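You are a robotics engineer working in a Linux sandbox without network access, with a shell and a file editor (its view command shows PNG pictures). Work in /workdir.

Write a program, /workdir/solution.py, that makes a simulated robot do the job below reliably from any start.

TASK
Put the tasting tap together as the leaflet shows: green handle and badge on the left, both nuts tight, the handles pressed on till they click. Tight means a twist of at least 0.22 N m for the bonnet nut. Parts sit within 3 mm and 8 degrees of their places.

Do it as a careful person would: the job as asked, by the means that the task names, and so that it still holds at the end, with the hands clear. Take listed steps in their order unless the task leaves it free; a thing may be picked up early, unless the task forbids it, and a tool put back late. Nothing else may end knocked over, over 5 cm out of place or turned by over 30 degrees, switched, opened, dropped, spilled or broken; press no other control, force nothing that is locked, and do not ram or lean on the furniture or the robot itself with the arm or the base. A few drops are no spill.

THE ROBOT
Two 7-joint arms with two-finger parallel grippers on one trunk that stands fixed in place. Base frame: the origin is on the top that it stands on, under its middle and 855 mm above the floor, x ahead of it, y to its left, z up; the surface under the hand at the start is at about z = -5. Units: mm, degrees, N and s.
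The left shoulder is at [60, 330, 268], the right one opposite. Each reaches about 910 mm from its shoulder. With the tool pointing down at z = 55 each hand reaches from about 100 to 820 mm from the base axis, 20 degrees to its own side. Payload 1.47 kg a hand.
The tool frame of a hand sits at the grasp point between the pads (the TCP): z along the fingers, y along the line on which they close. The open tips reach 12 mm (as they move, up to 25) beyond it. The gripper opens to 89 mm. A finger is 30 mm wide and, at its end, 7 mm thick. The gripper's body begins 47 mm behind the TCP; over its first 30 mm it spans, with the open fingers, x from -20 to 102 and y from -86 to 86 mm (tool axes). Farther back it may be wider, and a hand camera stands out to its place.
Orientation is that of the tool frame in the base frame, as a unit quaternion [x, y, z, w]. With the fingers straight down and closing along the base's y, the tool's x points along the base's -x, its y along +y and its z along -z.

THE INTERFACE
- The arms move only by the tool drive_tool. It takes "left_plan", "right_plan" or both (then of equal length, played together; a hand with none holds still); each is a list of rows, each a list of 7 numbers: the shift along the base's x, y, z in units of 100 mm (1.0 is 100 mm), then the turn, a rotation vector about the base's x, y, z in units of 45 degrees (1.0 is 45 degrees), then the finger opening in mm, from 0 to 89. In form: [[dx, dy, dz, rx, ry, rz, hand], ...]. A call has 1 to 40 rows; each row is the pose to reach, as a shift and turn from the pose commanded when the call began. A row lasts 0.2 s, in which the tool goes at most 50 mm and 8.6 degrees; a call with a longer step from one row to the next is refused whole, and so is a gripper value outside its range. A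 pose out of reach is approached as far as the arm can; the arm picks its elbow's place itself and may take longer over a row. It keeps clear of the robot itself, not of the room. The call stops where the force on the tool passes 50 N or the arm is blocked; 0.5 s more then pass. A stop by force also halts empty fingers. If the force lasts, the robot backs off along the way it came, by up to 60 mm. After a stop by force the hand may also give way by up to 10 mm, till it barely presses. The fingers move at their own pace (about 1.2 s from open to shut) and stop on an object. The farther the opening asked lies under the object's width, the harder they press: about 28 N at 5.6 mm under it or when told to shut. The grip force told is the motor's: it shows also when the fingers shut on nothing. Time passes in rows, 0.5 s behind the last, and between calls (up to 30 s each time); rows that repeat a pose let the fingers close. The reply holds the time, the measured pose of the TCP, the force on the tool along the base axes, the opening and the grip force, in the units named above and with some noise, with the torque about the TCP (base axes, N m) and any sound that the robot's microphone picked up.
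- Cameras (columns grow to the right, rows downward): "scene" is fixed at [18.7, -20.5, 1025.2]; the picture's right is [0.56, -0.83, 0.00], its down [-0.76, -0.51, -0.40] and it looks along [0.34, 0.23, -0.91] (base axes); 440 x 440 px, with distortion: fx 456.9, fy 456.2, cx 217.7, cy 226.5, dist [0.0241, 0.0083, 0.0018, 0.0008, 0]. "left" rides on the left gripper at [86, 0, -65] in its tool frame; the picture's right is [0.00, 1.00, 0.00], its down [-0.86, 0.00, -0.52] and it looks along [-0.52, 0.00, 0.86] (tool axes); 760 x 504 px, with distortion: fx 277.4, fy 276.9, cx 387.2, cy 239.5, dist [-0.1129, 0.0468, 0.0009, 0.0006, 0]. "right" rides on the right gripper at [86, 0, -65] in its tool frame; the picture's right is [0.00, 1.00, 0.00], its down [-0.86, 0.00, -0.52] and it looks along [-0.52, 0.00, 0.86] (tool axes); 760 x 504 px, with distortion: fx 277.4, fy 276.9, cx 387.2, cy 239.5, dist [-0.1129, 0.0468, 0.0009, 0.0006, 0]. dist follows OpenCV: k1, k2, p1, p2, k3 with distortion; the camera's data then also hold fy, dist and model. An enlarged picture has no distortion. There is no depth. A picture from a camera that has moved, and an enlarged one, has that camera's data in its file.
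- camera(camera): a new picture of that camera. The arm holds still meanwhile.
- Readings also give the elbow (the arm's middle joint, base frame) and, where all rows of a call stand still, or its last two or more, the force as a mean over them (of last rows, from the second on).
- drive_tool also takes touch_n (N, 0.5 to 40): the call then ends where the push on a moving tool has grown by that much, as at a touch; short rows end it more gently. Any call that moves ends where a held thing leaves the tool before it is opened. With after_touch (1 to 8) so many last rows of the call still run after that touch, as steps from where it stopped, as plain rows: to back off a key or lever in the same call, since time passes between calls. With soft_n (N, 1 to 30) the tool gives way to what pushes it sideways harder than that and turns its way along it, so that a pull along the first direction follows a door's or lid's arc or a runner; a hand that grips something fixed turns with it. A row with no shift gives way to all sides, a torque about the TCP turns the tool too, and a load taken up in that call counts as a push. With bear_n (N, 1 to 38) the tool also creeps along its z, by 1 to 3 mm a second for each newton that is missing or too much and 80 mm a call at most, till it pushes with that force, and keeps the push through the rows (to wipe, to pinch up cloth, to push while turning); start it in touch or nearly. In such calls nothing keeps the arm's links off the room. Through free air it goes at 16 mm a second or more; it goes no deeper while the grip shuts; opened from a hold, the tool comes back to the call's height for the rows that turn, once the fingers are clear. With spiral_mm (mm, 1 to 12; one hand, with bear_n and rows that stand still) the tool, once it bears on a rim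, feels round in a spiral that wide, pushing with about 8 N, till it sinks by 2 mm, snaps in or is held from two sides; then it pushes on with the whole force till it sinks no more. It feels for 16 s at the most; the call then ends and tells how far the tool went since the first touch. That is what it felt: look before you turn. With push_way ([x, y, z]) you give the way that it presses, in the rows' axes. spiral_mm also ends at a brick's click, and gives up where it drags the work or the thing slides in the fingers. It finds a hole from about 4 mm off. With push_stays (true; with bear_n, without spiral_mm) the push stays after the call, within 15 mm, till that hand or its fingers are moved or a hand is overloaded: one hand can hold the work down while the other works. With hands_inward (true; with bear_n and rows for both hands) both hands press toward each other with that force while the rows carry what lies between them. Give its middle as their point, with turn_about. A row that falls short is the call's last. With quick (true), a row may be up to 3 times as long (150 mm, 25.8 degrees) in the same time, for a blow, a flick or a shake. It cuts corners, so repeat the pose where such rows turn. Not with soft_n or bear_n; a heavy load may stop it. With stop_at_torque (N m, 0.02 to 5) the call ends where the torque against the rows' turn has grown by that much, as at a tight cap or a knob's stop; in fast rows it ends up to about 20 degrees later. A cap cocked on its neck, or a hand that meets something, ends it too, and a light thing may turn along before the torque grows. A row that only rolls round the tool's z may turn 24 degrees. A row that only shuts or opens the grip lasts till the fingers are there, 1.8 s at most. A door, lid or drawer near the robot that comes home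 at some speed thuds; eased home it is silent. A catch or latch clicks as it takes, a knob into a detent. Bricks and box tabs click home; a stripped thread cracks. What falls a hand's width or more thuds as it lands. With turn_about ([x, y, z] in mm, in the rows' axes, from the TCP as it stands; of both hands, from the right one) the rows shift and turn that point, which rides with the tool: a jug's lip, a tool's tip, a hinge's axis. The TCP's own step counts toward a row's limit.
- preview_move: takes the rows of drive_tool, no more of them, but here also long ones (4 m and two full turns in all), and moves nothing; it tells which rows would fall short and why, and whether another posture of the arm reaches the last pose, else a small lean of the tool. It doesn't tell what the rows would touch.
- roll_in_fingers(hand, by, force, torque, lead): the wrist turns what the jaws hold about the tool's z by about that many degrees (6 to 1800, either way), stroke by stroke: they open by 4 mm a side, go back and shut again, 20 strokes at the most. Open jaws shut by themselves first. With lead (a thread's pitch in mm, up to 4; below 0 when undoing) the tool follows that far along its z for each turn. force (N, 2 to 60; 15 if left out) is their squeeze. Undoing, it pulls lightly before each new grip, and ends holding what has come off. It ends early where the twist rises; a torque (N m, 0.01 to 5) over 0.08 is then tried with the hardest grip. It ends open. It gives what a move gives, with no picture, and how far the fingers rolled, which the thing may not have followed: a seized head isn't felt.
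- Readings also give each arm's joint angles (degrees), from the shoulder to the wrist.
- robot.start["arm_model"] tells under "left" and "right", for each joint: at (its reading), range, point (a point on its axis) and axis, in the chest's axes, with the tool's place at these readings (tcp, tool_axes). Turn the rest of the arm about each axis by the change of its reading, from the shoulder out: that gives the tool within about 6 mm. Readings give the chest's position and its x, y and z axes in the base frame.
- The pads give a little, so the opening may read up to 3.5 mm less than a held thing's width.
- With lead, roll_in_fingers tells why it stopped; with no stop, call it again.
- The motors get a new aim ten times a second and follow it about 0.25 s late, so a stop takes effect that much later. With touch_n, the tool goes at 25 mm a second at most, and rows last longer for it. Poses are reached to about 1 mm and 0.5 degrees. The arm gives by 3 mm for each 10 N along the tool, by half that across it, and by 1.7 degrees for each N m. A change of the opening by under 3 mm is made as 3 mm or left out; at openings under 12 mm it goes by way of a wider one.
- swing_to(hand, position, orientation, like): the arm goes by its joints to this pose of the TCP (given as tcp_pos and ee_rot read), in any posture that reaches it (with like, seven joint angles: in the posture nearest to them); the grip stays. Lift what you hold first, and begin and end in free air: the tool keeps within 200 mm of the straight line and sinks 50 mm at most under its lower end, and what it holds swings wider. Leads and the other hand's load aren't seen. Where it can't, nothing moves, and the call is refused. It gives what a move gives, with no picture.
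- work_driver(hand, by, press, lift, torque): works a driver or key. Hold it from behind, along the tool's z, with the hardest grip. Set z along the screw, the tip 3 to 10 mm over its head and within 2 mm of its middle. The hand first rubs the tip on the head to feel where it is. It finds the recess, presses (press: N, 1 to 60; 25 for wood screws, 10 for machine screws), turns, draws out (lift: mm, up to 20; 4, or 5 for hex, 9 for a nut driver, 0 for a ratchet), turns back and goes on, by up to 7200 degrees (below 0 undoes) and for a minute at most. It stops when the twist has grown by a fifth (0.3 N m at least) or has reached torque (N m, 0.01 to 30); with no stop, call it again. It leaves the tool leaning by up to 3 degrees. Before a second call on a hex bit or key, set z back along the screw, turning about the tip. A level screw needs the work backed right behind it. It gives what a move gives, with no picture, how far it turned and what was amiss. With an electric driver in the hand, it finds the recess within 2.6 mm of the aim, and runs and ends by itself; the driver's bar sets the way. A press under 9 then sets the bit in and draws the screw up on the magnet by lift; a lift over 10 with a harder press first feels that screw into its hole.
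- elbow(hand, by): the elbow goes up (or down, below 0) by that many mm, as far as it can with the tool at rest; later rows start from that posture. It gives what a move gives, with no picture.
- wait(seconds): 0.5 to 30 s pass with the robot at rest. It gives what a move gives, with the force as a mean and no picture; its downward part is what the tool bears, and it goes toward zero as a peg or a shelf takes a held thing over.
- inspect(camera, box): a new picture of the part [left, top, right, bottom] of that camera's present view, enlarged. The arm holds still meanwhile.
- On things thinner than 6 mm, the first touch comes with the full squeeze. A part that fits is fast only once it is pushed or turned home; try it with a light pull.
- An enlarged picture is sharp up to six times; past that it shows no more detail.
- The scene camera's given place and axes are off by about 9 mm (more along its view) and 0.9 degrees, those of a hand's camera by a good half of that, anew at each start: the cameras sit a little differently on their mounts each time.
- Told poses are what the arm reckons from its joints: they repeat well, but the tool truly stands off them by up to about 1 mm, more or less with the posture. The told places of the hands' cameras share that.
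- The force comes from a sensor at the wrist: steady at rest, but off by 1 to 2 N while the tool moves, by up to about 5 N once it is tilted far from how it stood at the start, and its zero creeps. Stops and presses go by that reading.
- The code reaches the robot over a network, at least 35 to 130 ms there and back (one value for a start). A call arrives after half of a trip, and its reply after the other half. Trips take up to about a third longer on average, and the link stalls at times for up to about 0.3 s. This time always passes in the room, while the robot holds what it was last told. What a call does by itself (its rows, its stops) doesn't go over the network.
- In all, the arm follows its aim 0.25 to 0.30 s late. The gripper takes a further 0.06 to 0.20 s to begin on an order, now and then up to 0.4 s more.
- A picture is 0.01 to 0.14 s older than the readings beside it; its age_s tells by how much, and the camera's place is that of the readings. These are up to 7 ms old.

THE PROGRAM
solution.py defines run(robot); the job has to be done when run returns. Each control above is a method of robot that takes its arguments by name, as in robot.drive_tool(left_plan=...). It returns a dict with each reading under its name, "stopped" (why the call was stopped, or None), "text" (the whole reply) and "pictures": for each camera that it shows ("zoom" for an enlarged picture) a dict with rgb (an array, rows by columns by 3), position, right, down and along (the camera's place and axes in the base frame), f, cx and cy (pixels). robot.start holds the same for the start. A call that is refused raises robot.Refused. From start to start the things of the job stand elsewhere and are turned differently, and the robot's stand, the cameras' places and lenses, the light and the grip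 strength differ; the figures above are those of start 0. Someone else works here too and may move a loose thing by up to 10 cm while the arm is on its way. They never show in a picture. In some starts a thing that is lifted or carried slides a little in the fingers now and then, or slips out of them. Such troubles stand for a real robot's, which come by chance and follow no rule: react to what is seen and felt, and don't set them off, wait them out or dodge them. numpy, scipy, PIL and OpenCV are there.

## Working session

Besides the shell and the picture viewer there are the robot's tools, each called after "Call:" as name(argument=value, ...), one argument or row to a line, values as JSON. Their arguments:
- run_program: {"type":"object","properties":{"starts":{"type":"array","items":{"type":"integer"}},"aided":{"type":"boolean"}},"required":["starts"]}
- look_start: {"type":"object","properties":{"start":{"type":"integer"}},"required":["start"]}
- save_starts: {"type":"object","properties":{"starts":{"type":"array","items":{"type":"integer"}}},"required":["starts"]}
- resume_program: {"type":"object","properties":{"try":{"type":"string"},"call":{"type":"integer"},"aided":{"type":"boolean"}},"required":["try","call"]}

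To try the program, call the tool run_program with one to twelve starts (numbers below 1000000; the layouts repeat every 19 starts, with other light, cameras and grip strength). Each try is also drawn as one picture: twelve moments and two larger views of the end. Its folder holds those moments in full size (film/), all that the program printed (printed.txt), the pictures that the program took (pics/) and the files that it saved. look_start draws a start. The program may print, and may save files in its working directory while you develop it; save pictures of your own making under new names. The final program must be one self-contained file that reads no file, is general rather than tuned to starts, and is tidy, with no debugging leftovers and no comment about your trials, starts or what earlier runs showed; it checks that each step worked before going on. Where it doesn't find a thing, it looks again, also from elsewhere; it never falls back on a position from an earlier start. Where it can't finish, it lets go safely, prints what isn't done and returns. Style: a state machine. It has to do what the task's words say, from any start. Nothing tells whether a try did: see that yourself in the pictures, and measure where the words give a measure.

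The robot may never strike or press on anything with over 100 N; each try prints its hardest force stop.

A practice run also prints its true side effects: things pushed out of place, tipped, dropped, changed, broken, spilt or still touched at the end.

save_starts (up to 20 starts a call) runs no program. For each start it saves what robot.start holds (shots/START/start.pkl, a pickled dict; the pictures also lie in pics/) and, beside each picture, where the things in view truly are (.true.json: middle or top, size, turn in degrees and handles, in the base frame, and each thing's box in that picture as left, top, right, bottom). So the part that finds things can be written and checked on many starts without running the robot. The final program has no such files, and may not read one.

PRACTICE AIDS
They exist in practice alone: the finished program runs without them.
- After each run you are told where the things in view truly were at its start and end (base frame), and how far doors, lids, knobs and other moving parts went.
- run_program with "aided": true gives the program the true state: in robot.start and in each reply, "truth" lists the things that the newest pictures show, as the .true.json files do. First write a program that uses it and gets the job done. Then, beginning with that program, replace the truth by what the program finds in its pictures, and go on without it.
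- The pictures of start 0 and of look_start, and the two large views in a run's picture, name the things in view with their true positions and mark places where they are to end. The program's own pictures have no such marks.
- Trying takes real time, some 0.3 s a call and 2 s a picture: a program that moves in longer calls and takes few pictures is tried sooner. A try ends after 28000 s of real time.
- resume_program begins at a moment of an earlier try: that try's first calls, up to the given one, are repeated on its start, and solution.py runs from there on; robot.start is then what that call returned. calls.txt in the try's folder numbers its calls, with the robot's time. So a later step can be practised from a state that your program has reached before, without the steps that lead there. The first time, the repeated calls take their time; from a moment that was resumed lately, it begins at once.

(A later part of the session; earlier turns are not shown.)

View /tmp/a.png

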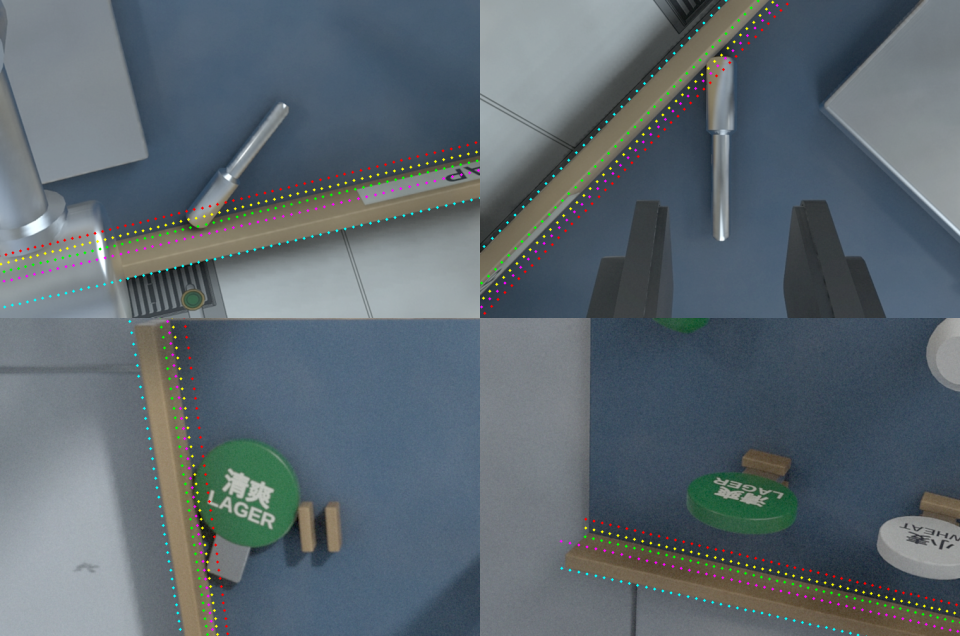

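```bash
cd /workdir && ls src && wc -l src/* && grep -n "RAIL" src/*.py && cat build.sh
```

```text
p0_geom.py
p1_kit.py
p2_vision.py
p3_arm.py
p4_plan.py
p5_find.py
p6_job.py
  189 src/p0_geom.py
  213 src/p1_kit.py
  200 src/p2_vision.py
  184 src/p3_arm.py
  302 src/p4_plan.py
  229 src/p5_find.py
  517 src/p6_job.py
 1834 total
src/p1_kit.py:112:RAIL, LEAFLET_END = 140, -125
src/p4_plan.py:7:                ((-98, -89, 0), (-13, 89, 21)), ((RAIL, BOARD[0][1], 0), (*BOARD[1], 26)), ((-135, 390, 0), (FAR, FAR, FAR)),
src/p5_find.py:25:        board = within(local, BOARD) & (local[..., 0] < RAIL) & ~within(local, BASE)
src/p5_find.py:139:        free = (spots[:, 0] < RAIL) | (spots[:, 1] < LEAFLET_END) & ~within(spots, BOARD, (15, 0))
src/p6_job.py:209:            flat = (within(outline, BOARD, -15) & ~within(outline, BASE, 5) & (outline[..., 0] < RAIL - 5)).all(1)
#!/bin/sh
# build.sh            -> final program;  build.sh dbg [extra.py] -> with logging shim
cd /workdir
cat src/p*.py > solution.py
if [ "$1" = dbg ]; then cat dev/shim.py >> solution.py; [ -n "$2" ] && cat dev/$2 >> solution.py; fi
python -m py_compile solution.py && wc -l solution.py
```

```bash
cd /workdir && sed -i 's/^RAIL, LEAFLET_END = 140, -125/RAIL, LEAFLET_END = 145, -125/' src/p1_kit.py && ./build.sh && cat src/p0_geom.py src/p1_kit.py
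```

```text
1834 solution.py
"""Assembles the tasting tap: drip grid, levers, seal rings, bonnet nuts, badges, handles.

Parts are found by their colour and measured by fitting their outlines to enlarged pictures of the
hand cameras. Grasps and arm postures are chosen with a model of the arms and of the work place.
Poses are 4 x 4 matrices in the base frame; units are mm, degrees and newtons.
"""
from dataclasses import dataclass, field, replace
from enum import Enum, auto
from functools import cached_property
from itertools import accumulate, chain, islice, pairwise, product
from operator import itemgetter

import cv2
import numpy as np
from scipy.optimize import least_squares
from scipy.spatial.transform import Rotation

# ---------------------------------------------------------------- geometry

EYE = np.eye(4)
UP = np.array([0.0, 0.0, 1.0])


def twist(v):
    """Pose(s) from a shift and a rotation vector."""
    v = np.asarray(v, float)
    m = np.tile(EYE, v.shape[:-1] + (1, 1))
    turns = Rotation.from_rotvec(v[..., 3:].reshape(-1, 3), degrees=True)
    m[..., :3, :3] = turns.as_matrix().reshape(v.shape[:-1] + (3, 3))
    m[..., :3, 3] = v[..., :3]
    return m


def shift(x=0.0, y=0.0, z=0.0):
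    return twist([x, y, z, 0, 0, 0])


def turn(x=0.0, y=0.0, z=0.0):
    return twist([0, 0, 0, x, y, z])


def inv(m):
    return np.linalg.inv(m)


def place(m):
    return m[..., :3, 3]


def apply(m, points):
    return np.asarray(points, float) @ np.swapaxes(m[..., :3, :3], -1, -2) + m[..., None, :3, 3]


def along(m, z):
    """The point at height z on a pose's own axis."""
    return place(m) + z * m[..., :3, 2]


def unit(v):
    return v / np.maximum(np.linalg.norm(v, axis=-1, keepdims=True), 1e-9)


def wrap(degrees):
    return (degrees + 180) % 360 - 180


def heading(v):
    return np.degrees(np.arctan2(v[..., 1], v[..., 0]))


def angle(a, b):
    return np.degrees(np.arccos(np.clip(np.sum(a * b, -1), -1, 1)))


def step_between(a, b):
    """Shift and rotation vector, in the base's axes, that lead from pose a to pose b."""
    return np.r_[place(b) - place(a), Rotation.from_matrix(b[:3, :3] @ a[:3, :3].T).as_rotvec(degrees=True)]


def stepped(m, step):
    out = turn(*step[3:]) @ m
    out[:3, 3] = place(m) + step[:3]
    return out


def spread(a, b, spacing, least=2):
    """Evenly spaced points from a to b."""
    return np.linspace(a, b, max(least, int(np.linalg.norm(np.subtract(b, a)) / spacing) + 2))


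def hoops(*circles, count=8):
    """Points on circles round the z axis, given as (radius, z)."""
    a = np.arange(count) * 2 * np.pi / count
    return np.concatenate([np.c_[r * np.cos(a), r * np.sin(a), np.full(count, z)] for r, z in circles])


class Lathe:
    """A turned body: its outline as (radius, z) pairs, its sharp rims and the radius of its bore."""

    def __init__(self, outline, rims, bore=0.0, at=EYE):
        self.outline, self.rims, self.bore, self.at = np.array(outline, float), rims, bore, at

    def edges(self, eye):
        """Points on the rims and on the silhouette seen from eye, and the edges' directions there."""
        eye = apply(inv(self.at), [eye])[0]
        points, ways = [], []
        for r, z in self.rims:
            a = np.linspace(0, 2 * np.pi, int(24 + 2 * r), endpoint=False)
            points.append(np.c_[r * np.cos(a), r * np.sin(a), np.full_like(a, z)])
            ways.append(np.c_[-np.sin(a), np.cos(a), 0 * a])
        for (r0, z0), (r1, z1) in pairwise(self.outline):
            cos = (r0 + (r1 - r0) / (z1 - z0) * (eye[2] - z0)) / max(np.hypot(*eye[:2]), 1e-6)
            for side in (-1, 1) if abs(cos) < 0.95 else ():
                a = np.arctan2(eye[1], eye[0]) + side * np.arccos(cos)
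                ends = np.array([[r * np.cos(a), r * np.sin(a), z] for r, z in ((r0, z0), (r1, z1))])
                points.append(spread(*ends, 2.5, 10 if z1 - z0 > 5 else 4)[1:-1])
                ways.append(np.tile(unit(ends[1] - ends[0]), (len(points[-1]), 1)))
        return apply(self.at, np.concatenate(points)), np.concatenate(ways) @ self.at[:3, :3].T

    def hides(self, points, eye):
        points, eye = apply(inv(self.at), points), apply(inv(self.at), [eye])
        p = points[:, None] + unit(eye - points)[:, None] * np.geomspace(0.4, 90, 30)[:, None]
        r = np.hypot(p[..., 0], p[..., 1])
        outer = np.interp(p[..., 2], self.outline[:, 1], self.outline[:, 0], left=0, right=0)
        return ((r < outer - 0.1) & (r > self.bore - 0.1)).any(1)

    def dots(self, spacing):
        return apply(self.at, hoops(*np.concatenate([spread(a, b, spacing) for a, b in pairwise(self.outline)]), count=16))


class Block:
    """A box between two corners."""
    DENSITY = 6, 8      # spacing and least number of the points on an edge

    def __init__(self, low, high):
        self.low, self.high = np.minimum(low, high).astype(float), np.maximum(low, high).astype(float)

    def sides(self):
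        corners = list(product(*zip(self.low, self.high)))
        return sorted({(a, b) for a in corners for b in corners if a < b and sum(np.not_equal(a, b)) == 1})

    @cached_property
    def wire(self):
        rows = [spread(a, b, *self.DENSITY)[1:-1] for a, b in self.sides()]
        return np.concatenate(rows), np.concatenate([np.tile(unit(r[1] - r[0]), (len(r), 1)) for r in rows])

    def edges(self, eye):
        return self.wire

    def hides(self, points, eye):
        way = unit(eye - points) + 1e-9
        a, b = (self.low - points) / way, (self.high - points) / way
        return np.maximum(a, b).min(1) > np.maximum(np.minimum(a, b).max(1), 0) + 0.2

    def dots(self, spacing):
        return np.unique(np.concatenate([spread(a, b, spacing) for a, b in self.sides()]), axis=0)


class Slat(Block):
    """A flat box, of which only the face towards the eye shows clear edges."""
    DENSITY = 11, 5

    def edges(self, eye):
        points, ways = self.wire
        near = points[:, 2] == np.clip(eye[2], self.low[2], self.high[2])
        return points[near], ways[near]


def fingertip(width):
    """How far the finger tips reach beyond the TCP at an opening."""
    return np.sqrt(55 ** 2 - ((width - 18) / 2) ** 2) - 30


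def fingers(width):
    """Pads, finger backs and knuckles in the tool frame."""
    tip, y = fingertip(width), width / 2
    knuckle = np.interp(width, [0, 30, 89], [55, 70, 86])
    return [Block((-x, side * y0, z0), (x, side * y1, z1)) for side in (-1, 1) for x, y0, y1, z0, z1 in (
        (15, y, y + 7, tip - 10, tip), (15, y, y + 14, tip - 42, tip - 10),
        (18, y + 6, y + 30, tip - 60, tip - 36), (18, y + 20, knuckle, -85, tip - 55))]


SHUT_PADS = Block((-15, -7, fingertip(0) - 20), (15, 7, fingertip(0))).dots(1)
WRIST = 250     # how far it lies behind the TCP
PALM = Block((-20, -53, -165), (26, 53, -47))
HAND = [PALM, Block((-59, -22, -130), (-20, 22, -86)), Block((76, -15, -106), (114, 15, -66)), Block((26, -8, -140), (80, 8, -98))]
HAND_BALLS = np.array([(0, 0, -10, 60), (0, 0, -75, 90), (0, 0, -135, 65), (90, 0, -90, 35)], float)


# ---------------------------------------------------------------- the kit
# The tower's frame has its origin on the board under the tower, x away from the robot and y to the left.

ALL_ROUND = tuple(range(0, 360, 15))


@dataclass(eq=False)
class Shape:
    """What a thing looks like. Its frame has its foot at the origin and z along its axis."""
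    colour: str
    bodies: list
    core: np.ndarray                                # points that show its colour from any side
    balls: np.ndarray                               # (x, y, z, radius), covering it
    rests: list = field(default_factory=list)       # ways it can lie on a flat top: (tilt, turns about the vertical)
    perches: list = field(default_factory=list)     # the same for where it lies on an edge or leans
    echoes: list = field(default_factory=list)      # moves after which it looks much the same
    grain: float = 0.3                              # its finest detail that counts
    lying: object = None                            # what it looks like on its side, if that differs

    def __post_init__(self):
        self.balls = np.array(self.balls, float)
        self.middle = self.core[:, 2].mean()
        self.extent = np.concatenate([body.dots(20) for body in self.bodies])
        self.size = np.ptp(self.extent, axis=0).max()

    def look(self, pose):
        return self.lying if self.lying and abs(pose[2, 2]) < 0.7 else self

    def resting(self, tilt, way):
        """The pose in which it lies on z = 0 with its core over the origin, tilted and then turned about the vertical."""
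        pose = turn(z=way) @ tilt @ shift(z=-self.middle)
        return shift(z=-apply(pose, self.extent)[:, 2].min()) @ pose


@dataclass(eq=False)
class Part:
    """A loose part, by how much it may differ from this pose, and how well it was seen."""
    shape: Shape
    pose: np.ndarray
    sigma: tuple
    score: float = 0.0

    @property
    def middle(self):
        return along(self.pose, self.shape.middle)

    @property
    def balls(self):
        return moved(self.pose, self.shape.balls)


def rod(a, b, radius, spacing=1.1):
    centres = spread(a, b, spacing * radius)
    return np.c_[centres, np.full(len(centres), radius)]


def moved(pose, balls):
    centres = apply(pose, balls[:, :3])
    return np.concatenate([centres, np.broadcast_to(balls[:, 3:], centres.shape[:-1] + (1,))], -1)


def handle_shape(colour):
    body = Lathe([(8.85, 0), (8.9, 18.2), (13.45, 70), (13.35, 77.7), (8.87, 83.8)], [(8.85, 0), (8.9, 18.2), (8.87, 83.8)])
    return Shape(colour, [body], hoops((7, 24), (8, 40), (10, 56), (11.5, 72), (8, 82)),
                 [(0, 0, z, r) for z, r in ((5, 10), (17, 10), (30, 11), (44, 12.5), (58, 13.5), (73, 15))],
                 [(EYE, [0]), (turn(y=86), range(0, 360, 10))], [(turn(y=tilt), ALL_ROUND) for tilt in (70, 110)],
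                 [shift(z=100) @ turn(x=180)])


def badge_shape(colour):
    face = shift(z=40.4) @ turn(y=90)
    disc = Lathe([(22.7, -4), (23.4, -3), (23.4, 3), (22.7, 4)], [(22.9, -4), (22.9, 4)], at=face)
    return Shape(colour, [disc, Block((-3, -8, 0), (3, 8, 19))], apply(face, hoops((21.5, -2), (19, 2))),
                 np.c_[np.r_[apply(face, hoops((17, 0))), [(0, 0, 40), (0, 0, 8)]], np.full(10, 8)],
                 [(turn(y=90), range(0, 360, 30))], [(tilt, range(0, 360, 20)) for tilt in (turn(x=60), turn(y=50))],
                 [face @ turn(z=spin) @ inv(face) for spin in range(30, 360, 30)])


SLATS = np.linspace(-80.5, 80.5, 15)
COLLAR = Shape("brass", [Lathe([(10.9, 0), (10.9, 16)], [(10.9, 16), (8.15, 16)], 8.3)], hoops((9.6, 16), (9.6, 12)), [(0, 0, 7, 13)])
COLLARS = Shape("brass", [Lathe([(10.9, 0), (10.9, 16)], [(10.9, 16), (8.15, 16)], 8.3, shift(y=y)) for y in (-57.5, 57.5)],
                np.concatenate([COLLAR.core + [0, y, 0] for y in (-57.5, 57.5)]), [])
GRID = Shape("black", [Slat((-37, y - 3, 5), (37, y + 3, 10)) for y in SLATS] + [Block((x, -84, 0), (x + 7, 84, 5)) for x in (-37, 30)]
             + [Block((-15, -4, 10), (15, 4, 30))], np.array(list(product((-32, 0, 32), SLATS, [8]))),
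             list(product((-27, -9, 9, 27), np.linspace(-74, 74, 9), [5], [12])) + [(0, 0, 18, 16)],
             [(EYE, range(-90, 90, 10)), (turn(x=166), ALL_ROUND)], [(tilt, ALL_ROUND) for tilt in (turn(x=18), turn(y=45), turn(y=90))],
             [shift(y=y) for y in (-23, -11.5, 11.5, 23)] + [shift(x=-5), shift(x=5), shift(z=15) @ turn(x=180)], 0.5)
SHINE = Shape("white", [Lathe([(5, 0), (5, 30), (3.2, 31), (3.2, 74.9)], [(4.5, 0), (2.6, 74.9)])],       # its flanks mirror the ground
              hoops((3, 4), (3, 16), (3, 28), (1.5, 45), (1.5, 60), (1.5, 72)), [])
LEVER = Shape("steel", [Lathe([(4.5, 0), (6.27, 1.5), (6.27, 29.8), (3.94, 31.9), (3.94, 71.5), (2.6, 74.9)],
                              [(6.27, 1.5), (6.27, 29.8), (3.94, 31.9), (2.6, 74.9)])],
              hoops((5.3, 31), (2, 45), (2, 60), (2, 75)), np.r_[rod((0, 0, 5), (0, 0, 28), 7.5), rod((0, 0, 36), (0, 0, 71), 5)],
              [(EYE, [0]), (turn(y=90), range(0, 360, 10))], [], [shift(z=75) @ turn(x=180), shift(z=-12), shift(z=12)], lying=SHINE)
STEM = Shape("steel", [Lathe([(3.94, 32), (3.94, 71.5), (2.6, 74.9)], [(2.6, 74.9)])], hoops((2, 45), (2, 60), (2, 75)), [])
SLOT = Shape("steel", [Block((-x, -y, 14), (x, y, 14)) for x, y in ((7.05, 12.25), (4.85, 9.85))], hoops((6, 14)), [])
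RING = Shape("red", [Lathe([(9.73, 0), (9.73, 6)], [(9.73, 0), (9.73, 6), (5.27, 6)], 5.4)], hoops((8.5, 6), (7, 6), (8.5, 2)),
             [(0, 0, 1, 10.5)], [(EYE, [0])], [(turn(y=90), range(0, 180, 30))])
NUT = Shape("brass", [Lathe([(17.1, 0), (17.1, 20)], [(17.1, 0), (17.1, 20), (4.57, 20), (11, 0), (12.3, 0)], 4.7)],
            hoops((15, 20), (8, 20), (15, 6)), [(0, 0, 8, 19)], [(EYE, [0]), (turn(y=90), ALL_ROUND), (turn(y=180), [0])],
            [(turn(y=25), [way]) for way in (90, 180, 270)], [shift(z=20) @ turn(x=180)])
HANDLES = {colour: handle_shape(colour) for colour in ("green", "white")}
BADGES = {colour: badge_shape(colour) for colour in ("green", "white")}

TAPS = {"left": shift(-30, 57.5), "right": shift(-30, -57.5)}
SLOTS = {"left": shift(60, 27, 190), "right": shift(60, -27, 190)}
COLOURS = {"left": "green", "right": "white"}
TRAY = shift(-55.5, 0, 12)
COLLAR_Z, LEVER_Z, RING_Z, NUT_Z, HANDLE_Z = 176, 160, 192, 182, 217
BOARD = (-165, -340), (155, 340)
BOARD_COLOUR = (0.77, 1.0, 1.25)
BASE = (-100, -100), (100, 100)
RAIL, LEAFLET_END = 145, -125
CUPS, RING_PEGS = [(-10, 190, 0), (-10, 280, 0)], [(-95, 190, 12), (-95, 280, 12)]
RACKS, HANDLE_PEGS = [(90, -170, 0), (90, -255, 0)], [(-10, -170, 0), (-10, -255, 0)]
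HOLDERS = {LEVER: CUPS, RING: RING_PEGS, **dict.fromkeys(BADGES.values(), RACKS), **dict.fromkeys(HANDLES.values(), HANDLE_PEGS)}
HOLDER_BALLS = np.array([(x, y, z, r) for spots, z, r in ((CUPS, 8, 16), (RING_PEGS, 8, 10), (RACKS, 8, 15), (HANDLE_PEGS, 8, 6), (HANDLE_PEGS, 18, 6))
                         for x, y, _ in spots], float)
LEFT_PARTS = (GRID, LEVER, RING)        # laid out on the left of the tower
THREAD_PITCH, NUT_TORQUE = 2.0, 0.32
TALL = 25       # a part with its core higher than this stands only upright, and safely only in a holder


@dataclass(eq=False)
class Hold:
    """A way to hold a part: the tool's pose in the part's frame, the width between the pads and a cost."""
    grip: np.ndarray
    width: float
    cost: float
    seats: bool = True      # whether the part can be put in like this


def holds(width, leans, *pads, skews=(EYE,), best=-4, seats=True):
    """Holds across a part's axis, leaning either way (below 0 the camera is low), and skewed about where the pads touch.
    Each of pads gives that height on the part, how far it lies from the finger tips and from their middle line, and a cost."""
    return [Hold(shift(z=height) @ skew @ turn(x=180) @ turn(y=lean) @ shift(-aside, 0, bite - fingertip(width)),
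                 width, cost + abs(lean - best) / 25, seats)
            for (height, bite, offset, cost), skew in product(pads, skews)
            for aside, lean in product({offset, -offset}, {*leans, *(-a for a in leans)})]


@dataclass(eq=False)
class Handling:
    """How a kind of part is taken and put in."""
    holds: list
    spins: tuple            # turns about its axis that leave it as it is
    way_in: list            # places that it passes on its way to the seat, from the seat
    enough: float = 2.0     # how far above its resting place it may be let go
    proud: float = 0.0      # how far above its seat it rests till it is fastened
    squeeze: float = 0.0    # the opening asked for while it is held

    def alike(self, grip):
        """The grips that can't be told from this one."""
        return np.array([turn(z=spin) @ grip for spin in self.spins])

    def reversal(self, grips, taken):
        """A cost for putting a part that isn't round in with its back to the front."""
        return 4.0 * (self.spins != ALL_ROUND) * (np.abs(grips - taken).max((-1, -2)) > 0.1)


TAKE_GRID = Handling(holds(8, (12, 16), (24, 4.5, 13, 0)) + holds(8, (6,), (24, 8, 19, 1)) + holds(8, (0,), (24, 10, 23, 2.5))
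                     + holds(8, (0,), (24, 10, 0, 0), seats=False) + holds(8, (35, 55), (24, 5, 10, 0), seats=False)
                     + holds(74, (0, 180), (5, 8, 0, 0), (5, 3, 0, 2), seats=False,
                             skews=[shift(y=y) @ turn(z=90) for y in range(-60, 61, 30)]),
                     (0, 180), [(-44, 0, 80), (0, 0, 50)], enough=3)
TAKE_LEVER = Handling(holds(8, (0, 15, 30), (62, 12, 0, 0)) + holds(8, (45, 60), (50, 3, 12, 0), (68, 3, 12, 1))
                      + holds(8, (90,), (52, 3.5, 0, 0), (75, 3.5, 0, 1)) + holds(12.5, (90,), (15, 3.5, 0, 0), seats=False)
                      + holds(12.5, (60, 120, 140), (20, 3, 12, 0), seats=False),
                      ALL_ROUND, [(0, 0, 56)], enough=4)
TAKE_RING = Handling(holds(19, (0, 10, 20, 30, 38), (3, 5, 0, 0), (3, 2, 0, 0.5), (3, 1.3, 12, 1.5))
                     + holds(19, (38, 50), (3, 3, 11, 2), (3, 1.5, 13, 2)), ALL_ROUND, [(0, 0, 60)], enough=12, squeeze=18)
TAKE_NUT = Handling(holds(34.5, (0, 12, 24, 45), (13, 9, 0, 0), (15, 5, 0, 0.4), (12, 9, 6, 0.6))
                    + holds(34.5, (45, 60, 90, 120, 135), (10, 6, 9, 0.5)), ALL_ROUND, [(0, 0, 66)], proud=6)
TAKE_BADGE = Handling(holds(8, (0, 12, 24, 40), (46, 12, 0, 0), skews=[turn(z=90)], best=-24)
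                      + holds(8, (60, 85, 110, 135), (40.4, 6, 0, 1), skews=[turn(z=90)])
                      + holds(47, (40, 55, 70, 90, 110, 125, 140), (40.4, 1.5, 12, 3), skews=[turn(x=a) for a in range(-45, 46, 15)])
                      + holds(16, (90,), (1, 2.5, 0, 0), seats=False) + holds(16, (45, 60, 120, 135), (6, 1.5, 12, 1), seats=False)
                      + holds(64, (55, 70, 90, 110, 125), (32, 1.5, 11, 2), skews=[turn(x=90), turn(x=-90)], seats=False),
                      (0, 180), [(0, 0, 36)])
TAKE_HANDLE = Handling(holds(26.5, (0, 12, 24), (72, 20, 0, 0)) + holds(26.5, (45, 58, 72), (72, 7, 8, 0), (55, 5, 9, 1.5))
                       + holds(26.5, (86,), *((z, 8, 0, abs(z - 70) / 20) for z in (81, 72, 62, 50, 38)))
                       + holds(22, (86, 116, 135), (30, 5, 0, 0), (12, 5, 0, 1), (30, 4, 10, 0), seats=False)
                       + holds(84, (0, 7.5), *((42, bite, aside, 6 - bite) for bite, aside in ((1, 0), (1, 7), (-1, 7), (-3, 7))),
                               skews=[turn(x=90), turn(x=-90)], seats=False),
                       ALL_ROUND, [(0, 0, 36)], enough=4, proud=1)


@dataclass(eq=False)
class Step:
    name: str
    shape: Shape
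    handling: Handling
    seat: np.ndarray        # where the part ends, in the tower's frame
    landmark: tuple = None  # the shape that shows where the seat is, and its height over the seat
    tap: str = None

    @property
    def shown(self):
        """What is seen of the part on its seat."""
        return STEM if self.shape is LEVER else self.shape


def leaflet():
    """The steps in the leaflet's order."""
    steps = [Step("drip grid", GRID, TAKE_GRID, TRAY)]
    for name, shape, handling, z, below, below_z in (("lever", LEVER, TAKE_LEVER, LEVER_Z, COLLAR, COLLAR_Z),
                                                     ("seal ring", RING, TAKE_RING, RING_Z, COLLAR, COLLAR_Z),
                                                     ("bonnet nut", NUT, TAKE_NUT, NUT_Z, RING, RING_Z)):
        steps += [Step(f"{side} {name}", shape, handling, TAPS[side] @ shift(z=z), (below, below_z - z), side) for side in TAPS]
    steps += [Step(f"{colour} badge", BADGES[colour], TAKE_BADGE, SLOTS[side], (SLOT, 0)) for side, colour in COLOURS.items()]
    return steps + [Step(f"{colour} handle", HANDLES[colour], TAKE_HANDLE, TAPS[side] @ shift(z=HANDLE_Z), (NUT, NUT_Z - HANDLE_Z), side)
                    for side, colour in COLOURS.items()]
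```

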